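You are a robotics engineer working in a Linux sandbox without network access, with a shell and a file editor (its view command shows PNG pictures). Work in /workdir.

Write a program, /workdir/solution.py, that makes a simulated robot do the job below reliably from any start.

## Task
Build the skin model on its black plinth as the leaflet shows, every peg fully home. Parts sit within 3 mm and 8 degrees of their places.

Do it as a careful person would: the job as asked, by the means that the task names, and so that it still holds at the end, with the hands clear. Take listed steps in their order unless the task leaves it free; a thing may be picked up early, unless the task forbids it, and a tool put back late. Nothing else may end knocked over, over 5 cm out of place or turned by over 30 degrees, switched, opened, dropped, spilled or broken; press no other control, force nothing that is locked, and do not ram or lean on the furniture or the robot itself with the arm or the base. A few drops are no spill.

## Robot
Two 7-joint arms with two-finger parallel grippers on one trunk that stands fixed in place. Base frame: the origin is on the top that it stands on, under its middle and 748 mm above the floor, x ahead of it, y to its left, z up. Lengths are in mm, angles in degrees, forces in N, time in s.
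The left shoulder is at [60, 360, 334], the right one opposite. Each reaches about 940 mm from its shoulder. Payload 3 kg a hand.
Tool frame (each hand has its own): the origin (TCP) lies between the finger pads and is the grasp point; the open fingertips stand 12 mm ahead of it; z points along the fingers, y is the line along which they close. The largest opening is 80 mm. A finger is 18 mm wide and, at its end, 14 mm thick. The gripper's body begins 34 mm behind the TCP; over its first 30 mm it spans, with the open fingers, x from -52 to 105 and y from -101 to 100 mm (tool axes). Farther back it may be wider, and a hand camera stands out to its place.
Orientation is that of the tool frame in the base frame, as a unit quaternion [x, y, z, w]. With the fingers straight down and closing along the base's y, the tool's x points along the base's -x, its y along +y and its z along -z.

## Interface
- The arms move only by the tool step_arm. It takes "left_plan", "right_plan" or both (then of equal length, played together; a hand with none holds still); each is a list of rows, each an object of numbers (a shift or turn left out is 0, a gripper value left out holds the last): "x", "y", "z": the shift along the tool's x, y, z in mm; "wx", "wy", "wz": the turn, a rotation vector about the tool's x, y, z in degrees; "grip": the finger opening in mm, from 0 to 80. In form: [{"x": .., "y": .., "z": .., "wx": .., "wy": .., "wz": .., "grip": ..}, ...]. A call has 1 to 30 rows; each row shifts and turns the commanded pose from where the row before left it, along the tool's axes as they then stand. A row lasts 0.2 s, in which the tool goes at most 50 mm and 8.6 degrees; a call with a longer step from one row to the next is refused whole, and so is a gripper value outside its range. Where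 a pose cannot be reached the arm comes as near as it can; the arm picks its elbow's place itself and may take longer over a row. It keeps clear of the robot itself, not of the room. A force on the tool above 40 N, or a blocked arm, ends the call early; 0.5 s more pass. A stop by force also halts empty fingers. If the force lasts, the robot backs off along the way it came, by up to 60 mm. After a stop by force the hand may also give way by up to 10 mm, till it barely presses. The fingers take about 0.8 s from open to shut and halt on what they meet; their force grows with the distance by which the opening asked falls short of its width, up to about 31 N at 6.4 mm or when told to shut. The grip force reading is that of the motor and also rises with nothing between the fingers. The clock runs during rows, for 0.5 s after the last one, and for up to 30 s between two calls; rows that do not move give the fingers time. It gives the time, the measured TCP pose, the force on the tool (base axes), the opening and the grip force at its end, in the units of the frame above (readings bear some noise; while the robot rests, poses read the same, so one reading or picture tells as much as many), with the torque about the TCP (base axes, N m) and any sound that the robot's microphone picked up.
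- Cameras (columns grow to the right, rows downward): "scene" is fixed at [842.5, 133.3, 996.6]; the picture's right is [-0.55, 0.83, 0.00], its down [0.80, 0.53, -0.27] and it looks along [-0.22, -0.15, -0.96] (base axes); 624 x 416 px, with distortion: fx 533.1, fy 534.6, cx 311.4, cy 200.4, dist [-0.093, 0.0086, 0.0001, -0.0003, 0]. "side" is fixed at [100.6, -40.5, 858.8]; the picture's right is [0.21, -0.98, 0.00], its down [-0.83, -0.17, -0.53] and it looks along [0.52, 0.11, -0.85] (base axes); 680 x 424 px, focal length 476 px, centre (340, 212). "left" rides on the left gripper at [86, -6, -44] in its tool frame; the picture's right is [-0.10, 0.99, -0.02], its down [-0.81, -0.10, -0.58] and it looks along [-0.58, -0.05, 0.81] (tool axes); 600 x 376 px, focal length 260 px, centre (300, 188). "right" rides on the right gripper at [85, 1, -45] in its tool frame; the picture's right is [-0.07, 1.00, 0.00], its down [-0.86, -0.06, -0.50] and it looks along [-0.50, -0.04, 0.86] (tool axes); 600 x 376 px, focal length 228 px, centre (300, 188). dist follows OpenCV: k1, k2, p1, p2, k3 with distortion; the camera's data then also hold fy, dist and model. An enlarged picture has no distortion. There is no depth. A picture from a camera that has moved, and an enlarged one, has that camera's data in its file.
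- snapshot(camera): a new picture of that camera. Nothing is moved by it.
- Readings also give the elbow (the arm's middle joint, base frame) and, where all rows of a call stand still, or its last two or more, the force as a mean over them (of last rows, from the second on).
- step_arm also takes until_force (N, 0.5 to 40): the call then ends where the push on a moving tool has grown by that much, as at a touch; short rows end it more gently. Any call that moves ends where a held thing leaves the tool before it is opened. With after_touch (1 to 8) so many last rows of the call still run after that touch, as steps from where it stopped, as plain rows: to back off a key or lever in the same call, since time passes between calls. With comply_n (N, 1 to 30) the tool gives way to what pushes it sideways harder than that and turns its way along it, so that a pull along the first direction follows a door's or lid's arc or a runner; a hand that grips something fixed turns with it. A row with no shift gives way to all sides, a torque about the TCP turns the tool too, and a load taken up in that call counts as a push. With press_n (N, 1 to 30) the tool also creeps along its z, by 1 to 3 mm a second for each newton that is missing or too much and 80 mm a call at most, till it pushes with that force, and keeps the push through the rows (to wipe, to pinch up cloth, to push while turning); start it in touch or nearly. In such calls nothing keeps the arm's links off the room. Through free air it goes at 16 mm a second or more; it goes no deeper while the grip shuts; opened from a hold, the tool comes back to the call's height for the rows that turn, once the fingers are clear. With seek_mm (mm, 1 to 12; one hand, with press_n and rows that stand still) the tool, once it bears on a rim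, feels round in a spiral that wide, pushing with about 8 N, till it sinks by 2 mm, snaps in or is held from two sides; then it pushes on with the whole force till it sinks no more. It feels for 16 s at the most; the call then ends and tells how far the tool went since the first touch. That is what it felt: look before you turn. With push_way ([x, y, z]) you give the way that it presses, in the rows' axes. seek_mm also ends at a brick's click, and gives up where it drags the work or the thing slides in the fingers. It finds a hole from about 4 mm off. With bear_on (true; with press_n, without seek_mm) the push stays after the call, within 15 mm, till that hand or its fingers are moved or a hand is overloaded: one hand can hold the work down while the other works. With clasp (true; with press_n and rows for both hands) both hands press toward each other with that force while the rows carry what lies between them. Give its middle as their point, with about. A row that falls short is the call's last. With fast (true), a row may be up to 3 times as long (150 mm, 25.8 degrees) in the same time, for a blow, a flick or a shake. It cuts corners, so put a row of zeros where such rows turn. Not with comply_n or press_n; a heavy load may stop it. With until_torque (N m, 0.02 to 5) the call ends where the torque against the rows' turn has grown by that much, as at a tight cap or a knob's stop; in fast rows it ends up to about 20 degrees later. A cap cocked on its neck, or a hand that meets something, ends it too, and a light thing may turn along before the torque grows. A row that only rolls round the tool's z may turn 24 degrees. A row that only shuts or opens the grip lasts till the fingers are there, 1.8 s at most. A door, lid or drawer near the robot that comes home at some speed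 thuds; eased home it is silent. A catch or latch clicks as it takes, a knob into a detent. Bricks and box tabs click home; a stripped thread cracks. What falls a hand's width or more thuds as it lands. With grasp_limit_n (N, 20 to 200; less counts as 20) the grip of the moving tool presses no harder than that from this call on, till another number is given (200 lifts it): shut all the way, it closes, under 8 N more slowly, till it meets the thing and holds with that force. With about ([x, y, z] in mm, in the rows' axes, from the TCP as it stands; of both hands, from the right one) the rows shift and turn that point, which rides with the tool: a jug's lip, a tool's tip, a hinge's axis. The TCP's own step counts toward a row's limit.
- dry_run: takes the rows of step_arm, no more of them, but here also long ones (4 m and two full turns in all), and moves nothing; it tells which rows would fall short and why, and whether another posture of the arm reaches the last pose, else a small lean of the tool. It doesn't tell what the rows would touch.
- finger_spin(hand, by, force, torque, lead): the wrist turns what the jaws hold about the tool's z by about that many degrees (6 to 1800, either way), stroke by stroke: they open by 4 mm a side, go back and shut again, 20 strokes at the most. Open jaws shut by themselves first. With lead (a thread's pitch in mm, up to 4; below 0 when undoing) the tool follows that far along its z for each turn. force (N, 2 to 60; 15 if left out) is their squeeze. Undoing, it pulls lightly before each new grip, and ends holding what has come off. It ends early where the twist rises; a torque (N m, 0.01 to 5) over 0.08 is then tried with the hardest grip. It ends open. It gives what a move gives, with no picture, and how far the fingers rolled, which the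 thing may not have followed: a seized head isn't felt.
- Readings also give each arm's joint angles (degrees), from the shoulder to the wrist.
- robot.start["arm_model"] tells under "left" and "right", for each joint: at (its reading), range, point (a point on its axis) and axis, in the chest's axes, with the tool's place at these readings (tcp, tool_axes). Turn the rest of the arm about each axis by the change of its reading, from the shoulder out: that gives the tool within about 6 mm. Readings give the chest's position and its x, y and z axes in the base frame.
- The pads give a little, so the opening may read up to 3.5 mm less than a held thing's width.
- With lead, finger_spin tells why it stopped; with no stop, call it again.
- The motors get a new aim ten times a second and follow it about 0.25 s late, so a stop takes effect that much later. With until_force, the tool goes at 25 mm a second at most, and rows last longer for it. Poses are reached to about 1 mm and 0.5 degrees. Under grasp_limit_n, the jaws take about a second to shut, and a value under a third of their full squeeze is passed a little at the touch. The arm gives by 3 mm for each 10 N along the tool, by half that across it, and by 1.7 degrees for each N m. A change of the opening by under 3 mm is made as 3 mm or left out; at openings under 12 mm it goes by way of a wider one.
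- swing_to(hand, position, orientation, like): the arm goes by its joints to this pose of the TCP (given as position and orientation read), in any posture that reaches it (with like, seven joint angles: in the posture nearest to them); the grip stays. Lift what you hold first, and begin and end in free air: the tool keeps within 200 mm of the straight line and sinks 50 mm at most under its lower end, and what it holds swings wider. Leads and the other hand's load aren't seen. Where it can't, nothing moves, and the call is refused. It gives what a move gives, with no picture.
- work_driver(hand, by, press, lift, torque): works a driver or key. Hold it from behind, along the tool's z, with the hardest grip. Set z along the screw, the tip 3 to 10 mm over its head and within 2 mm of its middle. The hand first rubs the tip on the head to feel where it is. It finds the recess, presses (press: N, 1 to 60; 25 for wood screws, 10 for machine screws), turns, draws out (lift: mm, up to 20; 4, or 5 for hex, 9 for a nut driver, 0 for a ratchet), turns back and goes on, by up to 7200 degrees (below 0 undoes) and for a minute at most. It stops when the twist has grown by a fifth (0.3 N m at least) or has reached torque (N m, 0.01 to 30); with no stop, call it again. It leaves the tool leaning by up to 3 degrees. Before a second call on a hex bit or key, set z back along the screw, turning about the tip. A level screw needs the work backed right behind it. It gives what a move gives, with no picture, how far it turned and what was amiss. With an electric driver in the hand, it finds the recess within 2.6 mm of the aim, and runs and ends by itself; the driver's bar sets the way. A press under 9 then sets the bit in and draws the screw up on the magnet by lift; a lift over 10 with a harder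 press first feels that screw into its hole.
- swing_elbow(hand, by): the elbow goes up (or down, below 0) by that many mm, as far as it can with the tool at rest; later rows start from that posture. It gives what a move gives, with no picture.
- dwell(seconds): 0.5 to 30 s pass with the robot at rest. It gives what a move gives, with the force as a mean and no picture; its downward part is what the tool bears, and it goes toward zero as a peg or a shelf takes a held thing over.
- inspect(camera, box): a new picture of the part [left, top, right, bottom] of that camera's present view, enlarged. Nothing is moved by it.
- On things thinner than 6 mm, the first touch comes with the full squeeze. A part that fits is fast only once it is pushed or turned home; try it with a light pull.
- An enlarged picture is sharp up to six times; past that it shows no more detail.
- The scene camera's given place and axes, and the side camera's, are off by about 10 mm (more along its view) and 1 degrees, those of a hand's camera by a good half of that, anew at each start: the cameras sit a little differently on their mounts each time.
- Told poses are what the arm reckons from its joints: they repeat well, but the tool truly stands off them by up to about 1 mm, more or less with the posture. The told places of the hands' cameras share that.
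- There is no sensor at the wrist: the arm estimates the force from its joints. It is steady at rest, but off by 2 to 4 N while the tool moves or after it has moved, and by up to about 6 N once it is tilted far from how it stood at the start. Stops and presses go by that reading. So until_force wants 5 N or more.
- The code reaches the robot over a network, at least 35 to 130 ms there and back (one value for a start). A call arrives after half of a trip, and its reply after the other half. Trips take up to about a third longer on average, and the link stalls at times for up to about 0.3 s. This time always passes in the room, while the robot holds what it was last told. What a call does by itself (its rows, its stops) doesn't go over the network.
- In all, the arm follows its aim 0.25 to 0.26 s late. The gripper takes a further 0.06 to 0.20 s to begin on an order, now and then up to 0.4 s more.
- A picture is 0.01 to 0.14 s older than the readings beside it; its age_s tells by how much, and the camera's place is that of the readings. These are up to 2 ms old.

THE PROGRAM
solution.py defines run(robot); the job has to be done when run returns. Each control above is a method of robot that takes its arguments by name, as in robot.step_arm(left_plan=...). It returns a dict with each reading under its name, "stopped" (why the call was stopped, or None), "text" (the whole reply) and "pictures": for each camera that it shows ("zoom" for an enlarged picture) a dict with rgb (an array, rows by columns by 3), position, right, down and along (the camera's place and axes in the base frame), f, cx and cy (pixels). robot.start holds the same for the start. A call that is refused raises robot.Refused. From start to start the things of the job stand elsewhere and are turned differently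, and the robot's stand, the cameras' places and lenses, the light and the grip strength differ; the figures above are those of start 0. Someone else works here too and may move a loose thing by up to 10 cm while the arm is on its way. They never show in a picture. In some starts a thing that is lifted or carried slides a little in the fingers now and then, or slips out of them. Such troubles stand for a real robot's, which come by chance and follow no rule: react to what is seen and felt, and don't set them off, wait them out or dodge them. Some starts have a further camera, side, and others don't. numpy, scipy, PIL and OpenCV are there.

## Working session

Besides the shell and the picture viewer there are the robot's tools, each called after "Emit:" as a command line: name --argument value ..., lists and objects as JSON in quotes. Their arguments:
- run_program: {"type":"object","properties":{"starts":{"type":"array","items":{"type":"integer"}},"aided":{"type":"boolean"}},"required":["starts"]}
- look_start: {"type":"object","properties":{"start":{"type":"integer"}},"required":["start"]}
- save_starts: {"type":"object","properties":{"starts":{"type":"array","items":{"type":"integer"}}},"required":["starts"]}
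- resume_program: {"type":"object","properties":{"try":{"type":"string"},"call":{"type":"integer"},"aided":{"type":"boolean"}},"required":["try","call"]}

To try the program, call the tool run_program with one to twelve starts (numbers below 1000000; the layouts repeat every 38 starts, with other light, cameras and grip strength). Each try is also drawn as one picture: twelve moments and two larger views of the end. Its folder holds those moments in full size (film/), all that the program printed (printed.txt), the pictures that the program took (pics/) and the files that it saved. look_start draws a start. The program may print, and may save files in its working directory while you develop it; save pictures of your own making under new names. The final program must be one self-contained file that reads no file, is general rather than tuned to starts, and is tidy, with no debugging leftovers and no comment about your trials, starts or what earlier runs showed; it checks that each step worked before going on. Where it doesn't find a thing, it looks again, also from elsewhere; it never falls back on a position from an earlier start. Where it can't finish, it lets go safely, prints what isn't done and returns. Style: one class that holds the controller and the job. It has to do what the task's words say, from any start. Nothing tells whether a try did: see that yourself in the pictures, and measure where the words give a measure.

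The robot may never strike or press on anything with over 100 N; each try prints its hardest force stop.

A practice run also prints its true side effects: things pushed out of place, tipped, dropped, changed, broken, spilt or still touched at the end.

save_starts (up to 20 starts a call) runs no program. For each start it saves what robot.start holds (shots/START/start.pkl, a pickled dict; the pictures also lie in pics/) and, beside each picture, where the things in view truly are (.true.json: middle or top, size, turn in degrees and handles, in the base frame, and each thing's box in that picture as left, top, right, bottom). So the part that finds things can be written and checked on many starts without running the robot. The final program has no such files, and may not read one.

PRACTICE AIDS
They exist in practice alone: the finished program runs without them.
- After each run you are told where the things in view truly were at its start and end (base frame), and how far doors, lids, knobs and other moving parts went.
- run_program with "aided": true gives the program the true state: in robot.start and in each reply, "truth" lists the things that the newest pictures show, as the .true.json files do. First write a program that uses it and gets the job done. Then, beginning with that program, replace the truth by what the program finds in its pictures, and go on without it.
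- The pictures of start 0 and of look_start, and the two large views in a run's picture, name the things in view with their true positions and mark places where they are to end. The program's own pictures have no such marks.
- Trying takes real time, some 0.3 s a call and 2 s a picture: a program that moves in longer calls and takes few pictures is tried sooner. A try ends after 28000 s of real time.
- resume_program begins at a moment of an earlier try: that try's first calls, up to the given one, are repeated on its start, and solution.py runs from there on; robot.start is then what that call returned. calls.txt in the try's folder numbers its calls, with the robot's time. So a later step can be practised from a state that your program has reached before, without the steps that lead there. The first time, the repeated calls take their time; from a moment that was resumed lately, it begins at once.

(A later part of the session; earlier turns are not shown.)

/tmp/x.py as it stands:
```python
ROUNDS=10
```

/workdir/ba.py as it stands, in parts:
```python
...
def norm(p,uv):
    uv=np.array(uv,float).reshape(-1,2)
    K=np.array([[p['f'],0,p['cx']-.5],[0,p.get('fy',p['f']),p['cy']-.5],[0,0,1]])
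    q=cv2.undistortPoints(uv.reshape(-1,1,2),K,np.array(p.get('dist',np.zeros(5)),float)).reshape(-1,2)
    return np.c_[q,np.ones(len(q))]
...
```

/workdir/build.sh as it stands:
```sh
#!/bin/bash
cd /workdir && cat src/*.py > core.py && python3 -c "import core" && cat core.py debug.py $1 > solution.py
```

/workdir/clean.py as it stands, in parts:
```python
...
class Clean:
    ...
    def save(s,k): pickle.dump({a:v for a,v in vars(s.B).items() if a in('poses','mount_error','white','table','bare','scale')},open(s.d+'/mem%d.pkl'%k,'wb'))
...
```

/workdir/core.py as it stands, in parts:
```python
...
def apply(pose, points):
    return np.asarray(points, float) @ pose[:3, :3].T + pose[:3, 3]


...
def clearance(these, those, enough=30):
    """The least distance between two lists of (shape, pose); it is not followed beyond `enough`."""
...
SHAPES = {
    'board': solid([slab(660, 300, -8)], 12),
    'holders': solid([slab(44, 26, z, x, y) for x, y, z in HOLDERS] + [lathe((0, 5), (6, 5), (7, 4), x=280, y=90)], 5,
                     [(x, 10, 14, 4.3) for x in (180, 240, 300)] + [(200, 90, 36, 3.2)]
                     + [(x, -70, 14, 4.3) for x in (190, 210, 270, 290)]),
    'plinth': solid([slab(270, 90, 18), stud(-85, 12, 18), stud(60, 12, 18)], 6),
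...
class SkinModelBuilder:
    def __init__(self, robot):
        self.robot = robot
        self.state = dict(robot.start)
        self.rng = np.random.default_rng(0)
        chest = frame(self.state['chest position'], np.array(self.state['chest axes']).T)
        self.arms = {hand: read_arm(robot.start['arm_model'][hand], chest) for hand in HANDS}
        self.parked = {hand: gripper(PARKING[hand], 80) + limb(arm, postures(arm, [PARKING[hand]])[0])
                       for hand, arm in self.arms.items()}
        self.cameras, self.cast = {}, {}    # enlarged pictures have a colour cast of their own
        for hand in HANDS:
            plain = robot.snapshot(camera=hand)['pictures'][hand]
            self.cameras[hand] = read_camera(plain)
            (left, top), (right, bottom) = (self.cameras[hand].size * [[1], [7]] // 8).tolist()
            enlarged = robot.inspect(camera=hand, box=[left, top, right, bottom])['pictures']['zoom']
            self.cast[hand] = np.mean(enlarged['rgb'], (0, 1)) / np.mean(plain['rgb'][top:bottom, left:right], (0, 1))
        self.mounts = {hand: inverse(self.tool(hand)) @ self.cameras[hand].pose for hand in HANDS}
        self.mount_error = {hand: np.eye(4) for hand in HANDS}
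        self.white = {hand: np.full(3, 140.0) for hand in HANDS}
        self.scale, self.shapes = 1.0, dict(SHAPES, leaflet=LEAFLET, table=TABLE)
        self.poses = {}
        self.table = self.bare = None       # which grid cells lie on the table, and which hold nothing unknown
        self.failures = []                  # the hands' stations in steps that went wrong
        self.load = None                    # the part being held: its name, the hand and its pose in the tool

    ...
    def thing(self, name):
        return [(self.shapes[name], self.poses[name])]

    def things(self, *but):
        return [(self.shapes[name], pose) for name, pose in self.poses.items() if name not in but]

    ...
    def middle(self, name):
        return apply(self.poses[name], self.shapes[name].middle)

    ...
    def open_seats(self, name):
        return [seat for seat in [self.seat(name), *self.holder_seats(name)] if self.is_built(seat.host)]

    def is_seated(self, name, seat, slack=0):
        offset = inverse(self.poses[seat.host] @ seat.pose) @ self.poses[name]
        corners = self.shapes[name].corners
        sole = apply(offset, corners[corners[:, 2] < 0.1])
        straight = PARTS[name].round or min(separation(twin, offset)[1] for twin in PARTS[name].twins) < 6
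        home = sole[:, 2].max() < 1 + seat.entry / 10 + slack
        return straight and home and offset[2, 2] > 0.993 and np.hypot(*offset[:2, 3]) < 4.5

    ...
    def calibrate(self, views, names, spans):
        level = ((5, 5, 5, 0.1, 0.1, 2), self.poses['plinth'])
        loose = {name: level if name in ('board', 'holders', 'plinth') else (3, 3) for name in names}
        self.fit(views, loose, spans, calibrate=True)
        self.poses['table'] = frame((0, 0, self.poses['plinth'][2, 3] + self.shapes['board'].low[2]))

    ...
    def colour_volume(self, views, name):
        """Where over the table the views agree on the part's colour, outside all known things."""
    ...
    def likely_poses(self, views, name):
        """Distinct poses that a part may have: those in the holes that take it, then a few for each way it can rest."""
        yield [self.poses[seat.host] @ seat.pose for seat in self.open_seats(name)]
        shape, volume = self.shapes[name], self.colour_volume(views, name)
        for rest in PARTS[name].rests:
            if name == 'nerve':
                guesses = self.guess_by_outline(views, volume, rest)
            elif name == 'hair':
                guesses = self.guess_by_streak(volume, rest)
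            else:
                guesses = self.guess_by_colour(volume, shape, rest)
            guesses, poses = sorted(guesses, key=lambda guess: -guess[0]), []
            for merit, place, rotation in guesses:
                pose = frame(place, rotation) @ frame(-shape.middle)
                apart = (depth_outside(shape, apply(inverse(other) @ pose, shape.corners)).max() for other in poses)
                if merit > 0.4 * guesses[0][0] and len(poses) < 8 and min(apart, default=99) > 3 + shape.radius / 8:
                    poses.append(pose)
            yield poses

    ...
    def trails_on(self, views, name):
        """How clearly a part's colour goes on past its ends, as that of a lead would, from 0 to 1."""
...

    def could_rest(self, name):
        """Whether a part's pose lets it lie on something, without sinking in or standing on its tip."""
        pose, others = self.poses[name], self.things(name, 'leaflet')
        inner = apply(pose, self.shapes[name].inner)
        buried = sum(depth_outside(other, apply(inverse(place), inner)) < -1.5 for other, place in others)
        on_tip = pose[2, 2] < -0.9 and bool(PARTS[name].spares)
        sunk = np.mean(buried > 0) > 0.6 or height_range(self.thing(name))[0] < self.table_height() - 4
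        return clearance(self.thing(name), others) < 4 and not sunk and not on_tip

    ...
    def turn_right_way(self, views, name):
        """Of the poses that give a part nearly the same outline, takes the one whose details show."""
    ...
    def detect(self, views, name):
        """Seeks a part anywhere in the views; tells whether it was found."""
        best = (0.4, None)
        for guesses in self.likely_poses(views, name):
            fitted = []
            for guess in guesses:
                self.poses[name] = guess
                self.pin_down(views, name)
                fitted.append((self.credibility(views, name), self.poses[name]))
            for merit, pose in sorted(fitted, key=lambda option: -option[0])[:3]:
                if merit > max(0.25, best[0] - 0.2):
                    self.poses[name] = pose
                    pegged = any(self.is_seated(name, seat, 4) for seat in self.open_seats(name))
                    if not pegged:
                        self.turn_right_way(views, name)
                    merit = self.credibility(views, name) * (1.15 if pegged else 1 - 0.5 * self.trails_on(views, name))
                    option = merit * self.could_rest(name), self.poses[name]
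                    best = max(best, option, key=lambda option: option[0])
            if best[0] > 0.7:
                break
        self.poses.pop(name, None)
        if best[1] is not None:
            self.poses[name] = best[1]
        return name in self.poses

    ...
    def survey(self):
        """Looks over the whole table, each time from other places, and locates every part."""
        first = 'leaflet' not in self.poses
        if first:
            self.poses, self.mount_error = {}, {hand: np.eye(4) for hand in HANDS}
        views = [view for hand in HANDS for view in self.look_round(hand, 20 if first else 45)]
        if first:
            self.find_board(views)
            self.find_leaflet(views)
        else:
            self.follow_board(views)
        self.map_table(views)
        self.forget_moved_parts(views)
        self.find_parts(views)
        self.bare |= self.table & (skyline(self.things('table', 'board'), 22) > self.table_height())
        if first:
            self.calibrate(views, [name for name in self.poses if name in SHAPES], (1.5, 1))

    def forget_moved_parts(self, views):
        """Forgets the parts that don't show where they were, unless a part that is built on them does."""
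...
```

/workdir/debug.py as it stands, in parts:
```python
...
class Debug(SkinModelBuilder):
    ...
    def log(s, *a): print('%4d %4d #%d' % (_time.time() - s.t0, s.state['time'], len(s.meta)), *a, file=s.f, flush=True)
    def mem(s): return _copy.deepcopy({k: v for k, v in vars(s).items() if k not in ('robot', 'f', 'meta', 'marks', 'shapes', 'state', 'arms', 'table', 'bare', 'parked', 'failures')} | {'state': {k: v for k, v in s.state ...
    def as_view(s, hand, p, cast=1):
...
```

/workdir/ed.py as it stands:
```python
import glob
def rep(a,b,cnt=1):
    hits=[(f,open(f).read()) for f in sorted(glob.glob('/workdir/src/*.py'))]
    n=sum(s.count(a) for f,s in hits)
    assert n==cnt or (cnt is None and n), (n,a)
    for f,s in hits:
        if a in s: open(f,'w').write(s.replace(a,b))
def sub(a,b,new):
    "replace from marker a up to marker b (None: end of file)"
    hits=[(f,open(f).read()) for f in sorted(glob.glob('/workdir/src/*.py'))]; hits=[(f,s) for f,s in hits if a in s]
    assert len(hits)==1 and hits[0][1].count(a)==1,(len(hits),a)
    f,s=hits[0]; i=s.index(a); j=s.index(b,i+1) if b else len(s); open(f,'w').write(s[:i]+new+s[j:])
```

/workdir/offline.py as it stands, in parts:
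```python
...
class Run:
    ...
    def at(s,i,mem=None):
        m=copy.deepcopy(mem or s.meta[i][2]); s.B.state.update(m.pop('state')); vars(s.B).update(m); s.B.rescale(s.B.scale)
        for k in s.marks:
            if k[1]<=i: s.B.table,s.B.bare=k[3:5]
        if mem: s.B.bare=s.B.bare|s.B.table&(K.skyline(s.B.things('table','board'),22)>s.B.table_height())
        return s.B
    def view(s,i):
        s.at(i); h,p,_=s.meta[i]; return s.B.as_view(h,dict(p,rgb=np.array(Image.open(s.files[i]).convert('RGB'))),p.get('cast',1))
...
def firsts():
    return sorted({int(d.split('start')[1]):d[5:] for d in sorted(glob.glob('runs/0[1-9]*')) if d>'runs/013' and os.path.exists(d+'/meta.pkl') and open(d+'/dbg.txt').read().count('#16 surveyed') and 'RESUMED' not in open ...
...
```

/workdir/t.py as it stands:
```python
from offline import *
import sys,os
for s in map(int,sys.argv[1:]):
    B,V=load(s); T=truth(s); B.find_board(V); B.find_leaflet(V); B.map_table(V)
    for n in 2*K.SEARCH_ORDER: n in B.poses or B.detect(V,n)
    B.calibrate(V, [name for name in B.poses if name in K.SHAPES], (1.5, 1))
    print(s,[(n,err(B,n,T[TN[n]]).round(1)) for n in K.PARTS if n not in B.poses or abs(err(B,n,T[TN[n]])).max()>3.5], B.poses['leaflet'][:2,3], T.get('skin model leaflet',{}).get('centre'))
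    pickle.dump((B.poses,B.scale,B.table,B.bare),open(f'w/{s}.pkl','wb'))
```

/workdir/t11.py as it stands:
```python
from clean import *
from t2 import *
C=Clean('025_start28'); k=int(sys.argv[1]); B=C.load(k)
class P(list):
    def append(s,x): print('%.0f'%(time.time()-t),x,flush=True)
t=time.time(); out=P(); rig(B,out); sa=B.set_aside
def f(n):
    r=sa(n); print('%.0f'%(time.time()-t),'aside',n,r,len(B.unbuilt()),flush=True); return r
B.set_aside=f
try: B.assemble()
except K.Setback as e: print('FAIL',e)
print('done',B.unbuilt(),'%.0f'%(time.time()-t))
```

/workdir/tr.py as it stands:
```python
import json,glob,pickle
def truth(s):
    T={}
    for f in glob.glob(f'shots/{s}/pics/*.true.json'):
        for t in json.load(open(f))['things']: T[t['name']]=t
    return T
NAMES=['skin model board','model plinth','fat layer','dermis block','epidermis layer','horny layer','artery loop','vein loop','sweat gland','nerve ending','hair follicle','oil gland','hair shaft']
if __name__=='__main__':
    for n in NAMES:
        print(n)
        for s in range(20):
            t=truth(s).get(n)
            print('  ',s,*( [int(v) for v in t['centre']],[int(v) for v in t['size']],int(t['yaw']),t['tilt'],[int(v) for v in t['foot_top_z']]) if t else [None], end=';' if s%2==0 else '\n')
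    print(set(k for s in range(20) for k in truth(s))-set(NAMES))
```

```bash
cd /workdir; cat > a.py <<'E'
from ed import *
rep('''                if merit > 0.4 * guesses[0][0] and len(poses) < 8 and min(apart, default=99) > 3 + shape.radius / 8:
                    poses.append(pose)
''','''                if merit <= 0.4 * guesses[0][0] or len(poses) == 8:
                    break
                if min(apart, default=99) > 3 + shape.radius / 8 and clearance([(shape, pose)], supports, 14) < 14:
                    poses.append(pose)
''')
rep('''        shape, volume = self.shapes[name], self.colour_volume(views, name)
''','''        shape, volume, supports = self.shapes[name], self.colour_volume(views, name), self.things(name, 'leaflet')
''')
rep('''    def could_rest(self, name):''','''    def look_alike(self, name):
        """How well the first survey already showed such a thing here, while the part itself lay elsewhere."""
        first, here, poses = self.first_survey, self.thing(name), self.poses
        if name not in first.poses or clearance(here, [(self.shapes[name], first.poses[name])]) < 3:
            return 0
        self.poses = dict(first.poses)
        original = self.credibility(first.views, name)
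        self.poses[name] = poses[name]
        double, self.poses = self.credibility(first.views, name), poses
        return double * (double < original)

    def could_rest(self, name):''')
rep('''                    pegged = any(self.is_seated(name, seat, 4) for seat in self.open_seats(name))
                    if not pegged:
                        self.turn_right_way(views, name)
                    merit = self.credibility(views, name) * (1.15 if pegged else 1 - 0.5 * self.trails_on(views, name))
                    option = merit * self.could_rest(name), self.poses[name]
''','''                    if any(self.is_seated(name, seat, 4) for seat in self.open_seats(name)):
                        merit *= 1.15
                    else:
                        self.turn_right_way(views, name)
                        merit = self.certainty(views, name) * (1 - 0.5 * self.trails_on(views, name))
                    option = merit * self.could_rest(name), self.poses[name]
''')
rep('''                fitted.append((self.credibility(views, name), self.poses[name]))''','''                fitted.append((self.certainty(views, name), self.poses[name]))''')
rep('''    def could_rest(self, name):''','''    def certainty(self, views, name):
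        """The credibility of a part's pose, less what a look-alike accounts for."""
        credibility = self.credibility(views, name)
        return credibility * max(0, 1 - (self.look_alike(name) / (credibility + 0.01)) ** 4)

    def could_rest(self, name):''')
rep('''            self.calibrate(views, [name for name in self.poses if name in SHAPES], (1.5, 1))
''','''            self.calibrate(views, [name for name in self.poses if name in SHAPES], (1.5, 1))
            self.first_survey = Record(views=views, poses=dict(self.poses))
''')
rep('''        self.poses = {}
        self.table''','''        self.poses = {}
        self.first_survey = Record(views=[], poses={})
        self.table''')
E
python3 a.py; sed -i "s/'parked', 'failures')}/'parked', 'failures', 'first_survey')}/" debug.py; ./build.sh; cp core.py solution.py; awk 'length>120' core.py; for t in t3 t4 t5 t6 t7 t10; do echo "== $t"; head -c 700 $t.py; done; cat /tmp/o0 | tail -5
```

```text
== t3
from offline import *
R=Run('011_start0'); B=R.at(16,R.marks[0][2]); print(B.poses['leaflet'].round(2), B.poses['epidermis'].round(2),B.middle('hair'))
print(list(B.rehearse(B.poses)))
S=B.spare_seats('epidermis'); print(len(S))
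for s in S[:3]: print(s.pose[:3,3],pdesc(B.plan('epidermis',s,B.poses,B.unbuilt())))
B,V=R.views(0,16);B=R.at(16,R.marks[0][2])
for v in V: v.pose=v.pose@B.mount_error[v.hand]
grid([cv2.resize(np.dstack([(B.bare*150+B.table*100).astype(np.uint8).T]*3),(900,564)),draw(B,V[4],k=1.5)],2)
== t4
from offline import *
import sys
for s in map(int,sys.argv[1:]):
    B=world(s); B.robot.dry_run=lambda **k:{'text':''}
    im=np.clip(K.skyline(B.things(),0)*1.5+120,0,255)*(0.5+0.5*B.table); im=cv2.cvtColor(cv2.resize(im.T.astype(np.uint8),None,fx=2,fy=2),cv2.COLOR_GRAY2RGB)
    def tr(p):
        h=p.pick.hand; T=p.pick.tool; B.poses[p.name]=p.pose
        B.state.update({h+'_position':T[:3,3],h+'_orientation':K.Rotation.from_matrix(T[:3,:3]).as_quat(),h+'_joint angles':p.pick.joints,h+'_finger_gap':p.way.width})
        B.load=K.Record(name=p.name,hand=h,pose=K.inverse(T)@p.pose)
        tgt=B.tool_over(p.seat,p.seat.entry+K.CARRY_ROOM[p.name]+4,36*(p.name in K.LAYERS[1:])) if p.seat.ent== t5
from offline import *
F=dict(firsts())
for s in map(int,sys.argv[1:]):
    B,V=first(F[s]); old=dict(B.poses)
    for n in K.PARTS: B.poses.pop(n,None)
    t=time.time(); B.find_parts(V)
    print(s,'%.0fs'%(time.time()-t),[(n,(B.middle(n)-K.apply(old[n],B.shapes[n].middle)).round(1) if n in B.poses and n in old else n in B.poses) for n in K.PARTS if n not in B.poses or n not in old or np.linalg.norm(B.middle(n)-K.apply(old[n],B.shapes[n].middle))>2])
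== t6
from mc import *
B,n,s=scene(97); others=B.without(n); loose=B.unbuilt(); print(B.scale)
def ends(pose,rough):
    ways = [way for way in B.grips(n, pose, rough) if way.grip[0, 3] * np.sign(way.grip[0, 0]) > 25]
    return [(way, stand) for way in ways for stand in B.stations(way.tools, way.width, others, loose)]
A=ends(B.poses[n],True)
for seat in list(B.spare_seats(n))[:2]+[B.seat(n)]:
    E=ends(B.poses[seat.host]@seat.pose,False)
    print(len(E),{(st.hand[0],int(w.grip[0,3]),int(max(K.clearance([(K.PALM,a.grip)],[(K.PALM,w.grip)],60) for a,_ in A))) for w,st in E if w.grip[0,3]>0})
== t7
from offline import *
F=[d for s,d in firsts()]+['020_start24']
for d in F[int(sys.argv[1])::2]:
    R=Run(d); B,V=R.views(0,16); B=R.at(0); g=B.guess_board; G=[]
    B.guess_board=lambda v:(G.append(g(v)),G[-1])[1]
    try: B.find_board(V); B.find_leaflet(V)
    except K.Setback as e: print(e)
    p=B.poses['board']; print(d[4:],(G[0][0]-p)[:3,3].round(),round(K.separation(G[0][0],p)[1],1),round(G[0][1]-B.scale,3),[float(round(B.evidence(V,n).edges,2)) for n in ('board','holders','plinth')],flush=True)
== t10
from offline import *
R=Run(sys.argv[1]); out={}
for n,i in meas_list(R):
    V=[R.view(i),R.view(i+1)]; B=R.at(i)
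    steady=[o for o in ('plinth','holders',*K.LAYERS) if o!=n and B.is_built(o)]
    B.fit(V,{},(3,2),steady,shake=1.2); h=K.PARTS[n].host; e=B.evidence(V,h); out.setdefault(h,[]).append((round(float(e.edges),2),e.count))
print(sys.argv[1],{h:sorted(v)[0] for h,v in out.items()})
367 aside horny False 9
438 aside horny False 8
510 aside horny False 7
584 aside horny False 6
663 aside horny False 5
```

```bash
cd /workdir; kill -- -$(cat /tmp/bash_jobs.1000/346ef2888250/pid); python3 - <<'E'
s=open('/workdir/t11.py').read()
s=s.replace("flush=True); return r","flush=True)\n    if not r: C.save(10+k); sys.exit()\n    return r")
open('/workdir/t11.py','w').write(s)
E
cat > t13.py <<'E'
# every later survey in which something was sought: detect again with the present code; also the best false merit with the true place banned
from offline import *
runs=[d[5:] for d in sorted(glob.glob('runs/0[12]*')) if d>'runs/017' and os.path.exists(d+'/meta.pkl') and '#16 surveyed' in open(d+'/dbg.txt').read() and 'RESUMED' not in open(d+'/dbg.txt').read()]
def later(R,m):
    V=[R.view(i) for i in range(m[1]-16,m[1])]; B=R.at(min(m[1],len(R.meta)),m[2]); return B,V
if __name__=='__main__':
  for d in runs[int(sys.argv[1])::int(sys.argv[2])]:
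    L=open('runs/'+d+'/dbg.txt').read(); cases=sorted({(int(i),n) for i,n in re.findall(r'#(\d+) +detect (\w+)',L) if int(i)>16})
    cases=[c for c in cases if c[1] not in K.LAYERS][:4]
    if not cases: continue
    B0,V0=first(d); F=K.Record(views=V0,poses=dict(B0.poses)); R=Run(d)
    for i,n in cases:
        m=[m for m in R.marks if m[1]==i]
        if not m: continue
        B,V=later(R,m[0]); B.first_survey=F; old=B.poses.pop(n,None); t=time.time(); ok=B.detect(V,n)
        print(d,i,n,'was',old is not None,'now',ok,*(['d%.1f'%np.linalg.norm(B.middle(n)-K.apply(old,B.shapes[n].middle))] if ok and old is not None else []),*(['cred %.2f alike %.2f'%(B.credibility(V,n),B.look_alike(n))] if ok else []),'%.0fs'%(time.time()-t),flush=True)
E
(timeout 570 python3 t11.py 0 > /tmp/o0 2>&1; timeout 330 python3 t13.py 1 2 >/tmp/o5 2>&1) & timeout 570 python3 t13.py 0 2 > /tmp/o4 2>&1; wait; cat /tmp/o0 /tmp/o4 /tmp/o5
```

```text
32 epidermis l c2.6 x0 z16 p12 o16/16 ->[549. 390.]
32 aside epidermis True 11
102 PUSH horny l [ 2. 39.] off0 z2
102 aside horny True 11
169 PUSH horny l [15. -3.] off32 z2
169 aside horny True 11
230 oil l c2.2 x0 z15 p0 o16/16 ->[474. 353.]
230 aside horny True 11
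316 aside horny False 11
763 aside horny False 4
834 PUSH horny r [ 19. 202.] off0 z2
834 aside horny True 3
done [] 854
018_start14 121 follicle was True now True d0.3 cred 0.68 alike 0.02 21s
018_start14 219 follicle was True now True d0.4 cred 0.69 alike 0.04 19s
018_start14 236 follicle was True now True d0.3 cred 0.69 alike 0.03 19s
018_start16 65 artery was True now True d0.2 cred 0.67 alike 0.08 35s
018_start16 82 artery was True now True d0.3 cred 0.73 alike 0.08 27s
018_start16 99 artery was True now True d0.3 cred 0.74 alike 0.05 24s
018_start16 174 follicle was True now True d0.3 cred 0.79 alike 0.06 15s
019_start14 101 follicle was True now True d0.3 cred 0.67 alike 0.05 12s
019_start14 118 follicle was True now True d0.3 cred 0.68 alike 0.06 13s
019_start14 189 hair was True now True d0.2 cred 0.92 alike 0.01 50s
019_start19 110 follicle was True now True d0.2 cred 0.82 alike 0.00 10s
019_start19 130 follicle was True now True d0.2 cred 0.84 alike 0.00 11s
019_start19 162 oil was True now True d0.2 cred 0.76 alike 0.05 5s
020_start50 197 oil was True now True d0.1 cred 0.76 alike 0.00 5s
021_start53 125 follicle was True now True d0.3 cred 0.78 alike 0.00 7s
022_start92 89 sweat was True now True d0.3 cred 0.80 alike 0.07 13s
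022_start92 110 sweat was True now True d0.8 cred 0.83 alike 0.03 13s
022_start92 130 sweat was True now True d0.4 cred 0.79 alike 0.07 15s
018_start19 65 artery was True now True d0.4 cred 0.73 alike 0.02 21s
018_start19 82 artery was True now True d0.3 cred 0.76 alike 0.01 14s
018_start19 99 artery was True now True d0.4 cred 0.76 alike 0.01 12s
018_start19 124 artery was True now True d0.2 cred 0.79 alike 0.10 15s
020_start45 58 vein was True now True d0.4 cred 0.78 alike 0.02 14s
020_start45 75 vein was True now True d0.3 cred 0.82 alike 0.01 16s
020_start45 92 vein was True now True d0.4 cred 0.86 alike 0.02 17s
020_start45 112 vein was True now True d0.2 cred 0.80 alike 0.04 16s
020_start54 113 oil was True now True d0.5 cred 0.79 alike 0.00 4s
```

```bash
cd /workdir; echo "ROUNDS = 10" > /tmp/x.py; ./build.sh /tmp/x.py; cat > t14.py <<'E'
# hair search in first surveys without the seat guesses; and best false merit with the true hair's surroundings banned
from offline import *
for s,d in firsts()[int(sys.argv[1])::2]:
    if s>37: continue
    B,V=first(d); old=B.poses.pop('hair'); mid=K.apply(old,B.shapes['hair'].middle); t=time.time(); lp=B.likely_poses
    B.likely_poses=lambda v,n:list(lp(v,n))[1:]
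    ok=B.detect(V,'hair'); r='d%.1f c%.2f'%(np.linalg.norm(B.middle('hair')-mid),B.credibility(V,'hair')) if ok else 'NONE'
    print(s,mid.round(),'up %.1f'%old[2,2],r,'%.0fs'%(time.time()-t),flush=True)
E
nohup python3 t14.py 0 > /tmp/o0 2>&1 &
nohup python3 t14.py 1 > /tmp/o1 2>&1 &
```

```text
(no output)
```

Emit:
run_program --starts '[28,32,33,34]'

```text
start 28: the program ran to its end; ended at 1464 s after 757 calls; force stops 0; side effects: none; picture: runs/027_start28/film.png
truly, at the start (base frame, mm): fat layer middle [528.0, -353.0, 25.0], turned 44.0 degrees; dermis block middle [477.0, -212.0, 41.0], turned 180.0 degrees; epidermis layer middle [451.0, -9.0, 19.0], turned -84.0 degrees; horny layer middle [343.0, 117.0, 7.0], turned -101.0 degrees; artery loop middle [543.0, 221.0, 42.0], turned 95.0 degrees; vein loop middle [543.0, 163.0, 42.0], turned -83.0 degrees; sweat gland middle [569.0, 184.0, 49.0], turned -23.0 degrees; nerve ending middle [490.0, 206.0, 36.0], turned 82.0 degrees; hair follicle middle [421.0, 322.0, 38.0], turned -58.0 degrees; oil gland middle [355.0, 274.0, 6.0], turned -120.0 degrees; hair shaft middle [432.0, 185.0, 55.0], turned -129.0 degrees; red plug middle [488.0, 570.0, 6.0], turned -35.0 degrees; red lead middle [416.0, 494.0, 2.0]; blue lead middle [359.0, 548.0, 2.0]; model plinth middle [544.0, -23.0, 20.0], turned 85.0 degrees; skin model board middle [504.0, -20.0, 21.0], turned 85.0 degrees
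truly, at the end (base frame, mm): fat layer middle [544.0, -23.0, 43.0], turned 85.0 degrees; dermis block middle [530.0, -22.0, 86.0], turned 85.0 degrees; epidermis layer middle [530.0, -22.0, 124.0], turned 86.0 degrees; horny layer middle [527.0, -62.0, 137.0], turned 85.0 degrees; artery loop middle [550.0, -118.0, 76.0], turned 86.0 degrees; vein loop middle [555.0, -69.0, 76.0], turned -94.0 degrees; sweat gland middle [563.0, 31.0, 82.0], turned -50.0 degrees; nerve ending middle [566.0, 73.0, 70.0], turned 59.0 degrees; hair follicle middle [559.0, -16.0, 79.0], turned -133.0 degrees; oil gland middle [559.0, -16.0, 95.0], turned 146.0 degrees; hair shaft middle [559.0, -17.0, 136.0], turned -177.0 degrees; yellow plug middle [406.0, -596.0, 6.0], turned 179.0 degrees; red lead middle [416.0, 507.0, 2.0]; blue lead middle [358.0, 548.0, 2.0]; yellow lead middle [358.0, -501.0, 2.0]; red plug middle [435.0, 619.0, 6.0], turned -132.0 degrees
The skin model is built.

start 32: the program ran to its end; ended at 758 s after 565 calls; force stops 0; side effects: none; picture: runs/027_start32/film.png
truly, at the start (base frame, mm): fat layer middle [575.0, -365.0, 18.0], turned -48.0 degrees; dermis block middle [533.0, -209.0, 33.0], turned 5.0 degrees; epidermis layer middle [349.0, -143.0, 4.0], turned -89.0 degrees; horny layer middle [450.0, 12.0, 9.0], turned 75.0 degrees; artery loop middle [590.0, 269.0, 35.0], turned -165.0 degrees; vein loop middle [641.0, -8.0, 35.0], turned -79.0 degrees; sweat gland middle [575.0, 158.0, 43.0], turned 138.0 degrees; nerve ending middle [613.0, 159.0, 29.0], turned 135.0 degrees; hair follicle middle [539.0, 333.0, 31.0], turned 6.0 degrees; oil gland middle [490.0, 340.0, 0.0], turned 9.0 degrees; hair shaft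 middle [400.0, 130.0, 47.0], turned 165.0 degrees; red lead middle [386.0, 463.0, -4.0]; model plinth middle [557.0, -47.0, 13.0], turned 93.0 degrees; skin model board middle [518.0, -49.0, 14.0], turned 93.0 degrees; red plug middle [402.0, 569.0, -1.0], turned -51.0 degrees; red plug middle [358.0, 567.0, -1.0], turned -40.0 degrees
truly, at the end (base frame, mm): fat layer middle [557.0, -47.0, 35.0], turned 93.0 degrees; dermis block middle [543.0, -48.0, 78.0], turned 93.0 degrees; epidermis layer middle [543.0, -48.0, 115.0], turned 93.0 degrees; horny layer middle [546.0, -87.0, 127.0], turned 93.0 degrees; artery loop middle [576.0, -138.0, 68.0], turned 93.0 degrees; vein loop middle [573.0, -90.0, 68.0], turned -87.0 degrees; sweat gland middle [568.0, 8.0, 74.0], turned 114.0 degrees; nerve ending middle [566.0, 49.0, 62.0], turned 110.0 degrees; hair follicle middle [571.0, -38.0, 71.0], turned -66.0 degrees; oil gland middle [570.0, -38.0, 87.0], turned -3.0 degrees; hair shaft middle [570.0, -39.0, 126.0], turned 137.0 degrees; red plug middle [402.0, 569.0, -1.0], turned -51.0 degrees; red plug middle [358.0, 567.0, -1.0], turned -40.0 degrees; red lead middle [386.0, 463.0, -4.0]; blue plug middle [316.0, 589.0, -1.0], turned -149.0 degrees; yellow lead middle [463.0, -592.0, -4.0]
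The skin model is built.

start 33: the program ran to its end; ended at 786 s after 584 calls; force stops 0; side effects: none; picture: runs/027_start33/film.png
truly, at the start (base frame, mm): fat layer middle [506.0, -367.0, 24.0], turned 178.0 degrees; dermis block middle [472.0, -304.0, 40.0], turned -3.0 degrees; epidermis layer middle [388.0, 46.0, 18.0], turned 91.0 degrees; horny layer middle [440.0, -108.0, 15.0], turned 95.0 degrees; artery loop middle [681.0, 84.0, 34.0], turned -23.0 degrees; vein loop middle [403.0, 202.0, 41.0], turned -45.0 degrees; sweat gland middle [430.0, 150.0, 48.0], turned 27.0 degrees; nerve ending middle [668.0, 124.0, 28.0], turned 22.0 degrees; hair follicle middle [458.0, 23.0, 45.0], turned 62.0 degrees; oil gland middle [624.0, 280.0, 6.0], turned 48.0 degrees; hair shaft middle [426.0, 110.0, 54.0], turned -3.0 degrees; model plinth middle [553.0, -88.0, 19.0], turned 90.0 degrees; skin model board middle [513.0, -88.0, 20.0], turned 90.0 degrees; red lead middle [412.0, 430.0, 2.0]
truly, at the end (base frame, mm): fat layer middle [553.0, -88.0, 42.0], turned 89.0 degrees; dermis block middle [538.0, -88.0, 85.0], turned 89.0 degrees; epidermis layer middle [538.0, -88.0, 123.0], turned 89.0 degrees; horny layer middle [537.0, -127.0, 135.0], turned 90.0 degrees; artery loop middle [566.0, -182.0, 75.0], turned -91.0 degrees; vein loop middle [567.0, -132.0, 75.0], turned -91.0 degrees; sweat gland middle [567.0, -34.0, 81.0], turned 59.0 degrees; nerve ending middle [568.0, 8.0, 69.0], turned 0.0 degrees; hair follicle middle [567.0, -80.0, 79.0], turned 31.0 degrees; oil gland middle [567.0, -81.0, 94.0], turned -15.0 degrees; hair shaft middle [567.0, -80.0, 134.0], turned -49.0 degrees; red plug middle [391.0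, 535.0, 5.0], turned -51.0 degrees; red plug middle [435.0, 535.0, 5.0], turned -54.0 degrees; blue plug middle [356.0, 527.0, 5.0], turned -160.0 degrees; blue plug middle [296.0, 551.0, 5.0], turned -26.0 degrees; red lead middle [412.0, 430.0, 2.0]
The skin model is built.

start 34: the program ran to its end; ended at 1042 s after 733 calls; force stops 0; side effects: none; picture: runs/027_start34/film.png
truly, at the start (base frame, mm): fat layer middle [511.0, -271.0, 19.0], turned 4.0 degrees; dermis block middle [479.0, -386.0, 27.0], turned -12.0 degrees; epidermis layer middle [384.0, -77.0, 12.0], turned 109.0 degrees; horny layer middle [468.0, -22.0, 10.0], turned 119.0 degrees; artery loop middle [649.0, 187.0, 36.0], turned -173.0 degrees; vein loop middle [616.0, 351.0, 28.0], turned -12.0 degrees; sweat gland middle [628.0, 281.0, 42.0], turned 111.0 degrees; nerve ending middle [682.0, 120.0, 23.0], turned 19.0 degrees; hair follicle middle [493.0, 230.0, 39.0], turned -151.0 degrees; oil gland middle [562.0, 340.0, 2.0], turned 139.0 degrees; hair shaft middle [458.0, 147.0, 47.0], turned 28.0 degrees; model plinth middle [574.0, -15.0, 15.0], turned 90.0 degrees; skin model board middle [536.0, -15.0, 16.0], turned 90.0 degrees; skin model leaflet middle [220.0, 8.0, 128.0], turned 79.0 degrees; red lead middle [436.0, 502.0, -2.0]; blue lead middle [325.0, 470.0, -2.0]
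truly, at the end (base frame, mm): fat layer middle [574.0, -15.0, 36.0], turned 89.0 degrees; dermis block middle [561.0, -15.0, 77.0], turned 89.0 degrees; epidermis layer middle [561.0, -15.0, 113.0], turned 89.0 degrees; horny layer middle [560.0, -53.0, 125.0], turned 89.0 degrees; artery loop middle [586.0, -104.0, 67.0], turned 89.0 degrees; vein loop middle [587.0, -57.0, 67.0], turned -91.0 degrees; sweat gland middle [588.0, 36.0, 74.0], turned 93.0 degrees; nerve ending middle [589.0, 77.0, 62.0], turned -7.0 degrees; hair follicle middle [588.0, -8.0, 71.0], turned -125.0 degrees; oil gland middle [588.0, -8.0, 86.0], turned 91.0 degrees; hair shaft middle [588.0, -8.0, 124.0], turned 5.0 degrees; blue plug middle [365.0, 581.0, 2.0], turned -180.0 degrees; black plug middle [391.0, -597.0, 2.0], turned -175.0 degrees; red plug middle [429.0, 600.0, 2.0], turned 159.0 degrees; red lead middle [436.0, 502.0, -2.0]; yellow plug middle [432.0, -629.0, 2.0], turned 153.0 degrees
truly, parts that move: teal mailer left inner wall turns from 90 (shut) to 0 (open) degrees: 0 at the start, 0 to 0 on the way, 0 at the end
Looking again, as the oil gland is no longer where it was.
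Looking again, as the oil gland does not go home.
The skin model is built.
```

```bash
cd /workdir; cat /tmp/o0 /tmp/o1; cat d.sh; grep -v "meas\|close\|watch\|grasp\|detect" runs/027_start28/dbg.txt | cut -c1-140; echo; awk '/PLAN oil/{p=1} /PLAN hair/{p=0} p' runs/027_start34/dbg.txt | cut -c1-170
```

```text
0 [446. 261.  45.] up 1.0 d0.2 c0.90 12s
2 [424. 214.  48.] up 1.0 d0.6 c0.93 13s
4 [439. 185.  48.] up 1.0 d0.4 c0.91 39s
6 [397. 255.  47.] up 1.0 d0.4 c0.91 46s
8 [411. 287.  52.] up 1.0 d1.5 c0.86 86s
10 [392. 256.  45.] up 1.0 d0.6 c0.88 92s
12 [470.  86.  45.] up 1.0 d0.6 c0.86 142s
14 [462. 219.  48.] up 1.0 d0.1 c0.89 100s
16 [444. 266.  47.] up 1.0 d0.2 c0.82 38s
18 [461. 171.  53.] up 1.0 d0.1 c0.85 83s
20 [465. 188.  44.] up 1.0 d0.5 c0.84 10s
22 [405. 238.  50.] up 1.0 d0.2 c0.87 11s
25 [453. 172.  55.] up 1.0 d0.2 c0.86 34s
27 [391. 201.  53.] up 1.0 d0.1 c0.95 15s
1 [460. 240.  48.] up 1.0 d0.5 c0.91 14s
3 [414. 202.  50.] up 1.0 d0.3 c0.86 12s
5 [422. 255.  47.] up 1.0 d0.6 c0.84 15s
7 [445. 159.  52.] up 1.0 d0.4 c0.90 17s
9 [399. 264.  52.] up 1.0 d0.1 c0.91 16s
11 [450. 200.  50.] up 1.0 d0.5 c0.88 85s
13 [381. 195.  55.] up 1.0 d0.1 c0.86 230s
15 [435. 188.  44.] up 1.0 d0.3 c0.90 62s
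17 [432. 202.  50.] up 1.0 d0.1 c0.84 88s
19 [472. 209.  54.] up 1.0 d0.4 c0.83 15s
21 [441. 189.  48.] up 1.0 d0.3 c0.90 21s
23 [432. 112.  45.] up 1.0 d0.4 c0.91 28s
26 [435. 183.  46.] up 1.0 d0.3 c0.84 40s
#!/bin/bash
grep -v "detect.*cred 0.[6-9]" runs/$1/dbg.txt | sed -E 's/stopped in row ([0-9]+) \([a-z]+ hand\): /r\1 /; s/the force on the tool changed by as much as[a-z ]*/touch /; s/ +/ /g; s/\[ /[/g; s/ \]/]/g; s/-0\.([] ])/0\1/g; s/([0-9])\.([] ])/\1\2/g; s/([-[ ])0\./\1./g; s/unbuilt .(.[a-z]*.).*/next \1/; s/^ ?[0-9]+ [0-9]+ //' | cut -c1-140
   4    4 #0 survey
 309   53 #16 surveyed; missing [] unbuilt ['fat', 'vein', 'artery', 'nerve', 'sweat', 'follicle', 'oil', 'hair', 'dermis', 'epidermis', 'ho
 362   53 #16 PLAN epidermis->table l c0.4 x0 z16 p0 o44/44 [450.7 -10.   18.7]
 420  114 #20    stop left stopped in row 13 (left hand): the force on the tool changed by as much as  [582.4 437.3  14.3] [-0.5  0.1  0.4]
 480  120 #21 PUSH horny left [342.3  19.   13.4] [-0.4  0.  -0.9] [ 2.4 38.9  0. ]
 514  170 #23    stop left stopped in row 4 (left hand): the force on the tool changed by as much as w [342.2  19.3  13.9] [-1.1 -2.   0. ]
 522  182 #23 survey
 575  230 #39 surveyed; missing [] unbuilt ['fat', 'vein', 'artery', 'nerve', 'sweat', 'follicle', 'oil', 'hair', 'dermis', 'epidermis', 'ho
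 638  230 #39 PLAN oil->table l c1.8 x0 z15 p0 o41/41 [355.  273.7   5.7]
 681  285 #43    stop left stopped in row 10 (left hand): the force on the tool changed by as much as  [493.7 365.2  13.2] [-2.4 -1.1 -0.2]
 732  290 #44 PUSH horny left [330.9  56.5  13.3] [-0.4  0.1 -0.9] [ 2.8 14.7  0. ]
 767  339 #46    stop left stopped in row 4 (left hand): the force on the tool changed by as much as w [331.3  56.1  13.9] [-0.1 -2.   0.2]
 774  351 #46 survey
 826  399 #62 surveyed; missing [] unbuilt ['fat', 'vein', 'artery', 'nerve', 'sweat', 'follicle', 'oil', 'hair', 'dermis', 'epidermis', 'ho
 904  399 #62 PLAN fat->plinth r c0.1 x-0 z21 p0 o74/74 [ 527.6 -353.8   24.4]
 970  471 #70    stop right stopped in row 9 (right hand): the force on the tool changed by as much as  [543.9 -23.1  45.2] [ 0.1  1.2 -3.9]
1058  483 #74 PLAN vein->fat l c1.5 x0 z64 p0 o23/23 [542.5 162.1  41.3]
1127  552 #82    stop left stopped in row 12 (left hand): the force on the tool changed by as much as  [554.6 -70.6 103.9] [-0.8 -2.1 -1. ]
1202  562 #86 PLAN artery->fat l c2.0 x-0 z64 p0 o23/23 [542.9 220.2  41.3]
1266  626 #94    stop left stopped in row 12 (left hand): the force on the tool changed by as much as  [ 551.1 -119.5  103.6] [-1.1 -2.3 -0.
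1341  636 #98 PLAN nerve->fat l c0.3 x-0 z45 p0 o32/32 [489.8 205.8  36.6]
1400  702 #106    stop left stopped in row 12 (left hand): the force on the tool changed by as much as  [566.6  72.5  85.8] [-0.2 -2.  -1.6]
1467  712 #110 PLAN sweat->fat l c0.1 x0 z72 p0 o22/22 [568.4 183.9  48.7]
1523  771 #118    stop left stopped in row 12 (left hand): the force on the tool changed by as much as  [562.7  29.8 111.8] [-1.1 -0.4  0.3]
1594  782 #122 PLAN follicle->fat l c0.9 x-0 z68 p0 o28/28 [420.5 321.4  37.5]
1661  845 #130    stop left stopped in row 12 (left hand): the force on the tool changed by as much as  [559.5 -16.2 109.4] [-1.4 -1.1  1.1]
1709  856 #134 PUSH horny left [315.1 136.1  13.1] [-0.4  0.1 -0.9] [14.7 -2.8  0. ]
1742  902 #136    stop left stopped in row 4 (left hand): the force on the tool changed by as much as w [315.2 136.   14. ] [ 0.2 -1.5  0.7]
1750  914 #136 survey
1795  963 #152    still vein True 0.43
1796  963 #152    still nerve True 0.39
1797  963 #152    still sweat True 0.49
1804  963 #152 surveyed; missing [] unbuilt ['oil', 'hair', 'dermis', 'epidermis', 'horny']
1881  963 #152 PLAN oil->follicle l c0.7 x-0 z15 p0 o41/41 [491.3 364.8   5.6]
1955 1028 #160    stop left stopped in row 21 (left hand): the force on the tool changed by as much as  [558.9 -18.1 102.5] [-0.6 -2.4  0.1]
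2035 1040 #164 PLAN hair->follicle l c0.4 x0 z72 p0 o21/21 [431.6 185.3  54.7]
2096 1099 #172    stop left stopped in row 21 (left hand): the force on the tool changed by as much as  [559.2 -16.3 159.5] [ 0.1 -2.1  0.1]
2138 1110 #176 PUSH horny left [346.8  65.9  12. ] [-0.  0. -1.] [ 18.2 202.2   0. ]
2172 1158 #178    stop left stopped in row 5 (left hand): the force on the tool changed by as much as w [346.7  66.3  11.4] [-0.9 -1.4 -0.9]
2196 1182 #178 survey
2237 1230 #194    still vein True 0.40
2237 1230 #194    still artery True 0.45
2238 1230 #194    still nerve True 0.38
2238 1230 #194    still sweat True 0.49
2238 1230 #194    still follicle True 0.41
2238 1230 #194    still oil True 0.48
2244 1230 #194 surveyed; missing [] unbuilt ['dermis', 'epidermis', 'horny']
2255 1230 #194 PLAN dermis->fat r c4.5 x-18 z58 p12 o44/44 [ 476.8 -212.2   40.5]
2318 1287 #202    stop right stopped in row 10 (right hand): the force on the tool changed by as much as [527.8 -39.8 110.3] [ 0.2  2.1 -3.2
2330 1296 #206 PLAN epidermis->dermis l c4.1 x-18 z16 p12 o44/44 [583.4 438.3  10.1]
2350 1325 #210    route refused
2350 1325 #210    route refused
2350 1325 #210    route refused
2351 1325 #210    route refused
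2351 1325 #210    route refused
2398 1350 #214    stop left stopped in row 10 (left hand): the force on the tool changed by as much as  [528.6 -39.2 128.5] [ 0.7 -2.1  0.5]
2408 1360 #218 PLAN horny->epidermis l c2.9 x-0 z17 p12 o44/44 [371.9 361.5   6.6]
2462 1401 #226    stop left stopped in row 9 (left hand): the force on the tool changed by as much as w [526.3 -61.5 144.7] [ 0.8 -0.2  1.5]
2475 1417 #230 survey
2517 1464 #246    still vein True 0.38
2517 1464 #246    still artery True 0.47
2518 1464 #246    still nerve True 0.36
2519 1464 #246    still follicle True 0.40
2519 1464 #246    still oil True 0.40
2520 1464 #246 surveyed; missing [] unbuilt []
2520 1464 #246 end 559 MB 990 cpu

 885  443 #100 PLAN oil->follicle l c6.7 x-6 z14 p45 o39/39 [561.7 339.6   3.6]
 891  453 #101 SETBACK the oil gland is no longer where it was
 894  458 #101 survey
 947  510 #117    detect oil [562.4 339.6   2.6] up 0.01 cred 0.45
 948  510 #117 surveyed; missing [] unbuilt ['oil', 'hair', 'dermis', 'epidermis', 'horny']
 973  510 #117 PLAN oil->follicle l c8.8 x9 z14 p70 o39/31 [562.4 339.6   2.6]
 992  541 #118    close [-0.1 -0.4  0.1 -2.7  0.8  0. ] 0.34
 997  549 #120    close [-0.3 -0.5  0.2 -1.3  0.4 -0.1] 0.45
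1003  555 #120    stop left stopped in row 9 (left hand): the force on the tool changed by as much as w [554.5 340.6   9.3] [ 1.9  0.8 -0.3]
1005  560 #121    grasp 22.4 23.4 ev 0.39 100
1022  574 #121    watch [ 676.2 -175.5  209.8] gap 22.4
1023  574 #123    meas [  4.4   0.6  -1.2  -0.1 -19.4  -0.1] seat [  5.3  -0.4  44.    0.6 -19.   -0.2] 0.46
1027  576 #125    meas [-0.2 -0.8 -0.1  0.1  0.2  0.5] seat [-0.7  0.1 34.3  0.1  0.2  0.6] 0.55
1042  582 #125    stop left stopped in row 4 (left hand): the force on the tool changed by as much as w [579.5 -11.3 124.2] [3.8 0.3 2.6]
1044  584 #127    meas [ 0.1 -0.6 -0.3  0.1 -1.1  0.2] seat [-0.9  0.9 31.5 -0.7 -1.   0.3] 0.49
1048  585 #129    meas [-0.3 -0.3 -0.3  0.2  1.5  0.1] seat [ 1.1 -1.5 41.   0.2  0.2  0.3] 0.59
1058  593 #130    watch [759.1 -14.5 213.4] gap 22.4
1059  593 #132    meas [  2.5  -0.1   2.4  -1.1 -17.2   0.8] seat [  2.1  -0.1  36.9  -1.7 -17.4   0.7] 0.44
1076  600 #132    stop left stopped in row 4 (left hand): the arm was blocked (hand on something outsid [579.  -12.3 117.3] [ 4.1 -0.8 -0.5]
1079  601 #132    stop left stopped in row 3 (left hand): the arm was blocked (hand on something outsid [579.9 -13.8 117.2] [ 4.9 -1.4 -0.4]
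1079  602 #132    feel stopped in row 3 (left hand): the arm was blocked (hand on something outside); the commanded pose is now the measured one
1082  602 #132    stop left stopped in row 4 (left hand): the arm was blocked (hand on something outsid [580.9 -15.1 117.5] [ 3.8 -1.1 -0.6]
1083  604 #134    meas [-1.4 -0.8  0.3 -0.  15.1 -0.1] seat [-2.7  3.8 29.9  1.3 15.3  0.2] 0.39
1087  606 #136    meas [-0.  -0.1  0.   0.2 -0.5  0.2] seat [-2.2  3.  43.7  1.6 15.3  0.4] 0.43
1100  615 #137    watch [ 631.3 -192.5  203.6] gap 22.2
1101  615 #139    meas [ 2.2  0.9  0.7 -1.1 -6.  -0.9] seat [ 1.1  1.6 34.5 -1.7 -7.6 -1. ] 0.44
1111  621 #139    stop left stopped in row 4 (left hand): the force on the tool changed by as much as w [580.3  -9.3 116.3] [ 3.9 -2.3  1.5]
1128  622 #139    stop left stopped in row 5 (left hand): it sank and bears again, or is held from two  [581.5  -7.8 110. ] [ 3.  -2.1  0.9]
1128  628 #139    feel stopped in row 5 (left hand): it sank and bears again, or is held from two sides; the commanded pose is now the measured one
1133  628 #139    stop left stopped in row 8 (left hand): the force on the tool changed by as much as w [585.3  -8.8 109.7] [ 3.  -2.   1.2]
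1135  631 #141    meas [ 0.4  1.3  1.  -0.   3.3 -0.3] seat [-0.9  0.3 22.5  1.7  9.9  0.1] 0.48
1138  633 #141 SETBACK the oil gland does not go home
1157  646 #141    stop left stopped in row 5 (left hand): the force on the tool changed by as much as w [559.1 338.9  17.9] [ 0.6 -0.8  1.3]
1162  654 #141 survey
1205  701 #157    still nerve True 0.43
1206  701 #157    still follicle True 0.23
1206  701 #157    still oil False 0.05
1207  701 #157    still epidermis False 0.67
1212  701 #157    detect epidermis [385.6 -82.4  13.1] up 0.99 cred 0.84
1214  701 #157    detect oil [541.9 345.4   2. ] up 1.00 cred 0.76
1214  701 #157 surveyed; missing [] unbuilt ['oil', 'hair', 'dermis', 'epidermis', 'horny']
1221  701 #157 PLAN oil->follicle l c0.7 x0 z14 p0 o39/39 [541.9 345.4   2. ]
1236  723 #158    close [-0.2  0.1  0.1  0.1 -0.2  0.7] 0.65
1242  731 #160    close [-0.  -0.2  0.2 -0.2 -0.1  1. ] 0.82
1250  739 #161    grasp 22.0 23.4 ev 0.65 122
1271  753 #161    watch [ 491.4 -169.9  208.3] gap 22.0
1272  753 #163    meas [ 1.   0.6 -1.4  0.2  0.1  0. ] seat [ 2.8  4.6 43.9 -2.9  1.1  0.1] 0.82
1275  754 #165    meas [ 0.4 -0.1  0.4  0.   0.   0.2] seat [-0.5 -0.4 34.3 -0.6 -0.3  0.2] 0.79
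1282  757 #165    stop left stopped in row 5 (left hand): the force on the tool changed by as much as w [587.2  -8.1 121. ] [ 1.7 -0.6 -0.9]
1284  759 #167    meas [-0.1 -0.1  0.2  0.2  0.2  0.1] seat [ 0.9 -0.  28.4  0.8  0.5  0.3] 0.81
1287  760 #169    meas [-0.2 -0.  -0.5 -0.  -0.1  0.3] seat [-0.3 -0.6 42.3 -0.3 -0.3  0.6] 0.82
1290  762 #170    watch [ 491.4 -169.8  208.5] gap 22.0 NO VIEW
1293  762 #172    meas [ 0.  -0.2 -0.1  0.  -0.2  0.1] seat [ 0.1  0.8 34.4  0.5 -0.1  0.2] 0.73
1300  769 #172    feel None
1308  769 #172    stop left stopped in row 19 (left hand): the force on the tool changed by as much as  [587.2  -8.5  93.6] [ 0.7 -2.   0.7]
1310  773 #174    meas [-0.5  0.4  0.7  0.2  2.   0.1] seat [ 0.2  0.2  1.7  0.6  2.3 -0.1] 0.77
1314  777 #176    meas [-0.1 -0.4 -0.5 -0.5 -1.6 -0.1] seat [-0.1 -0.1  1.4  0.1  0.7 -0.2] 0.73
```

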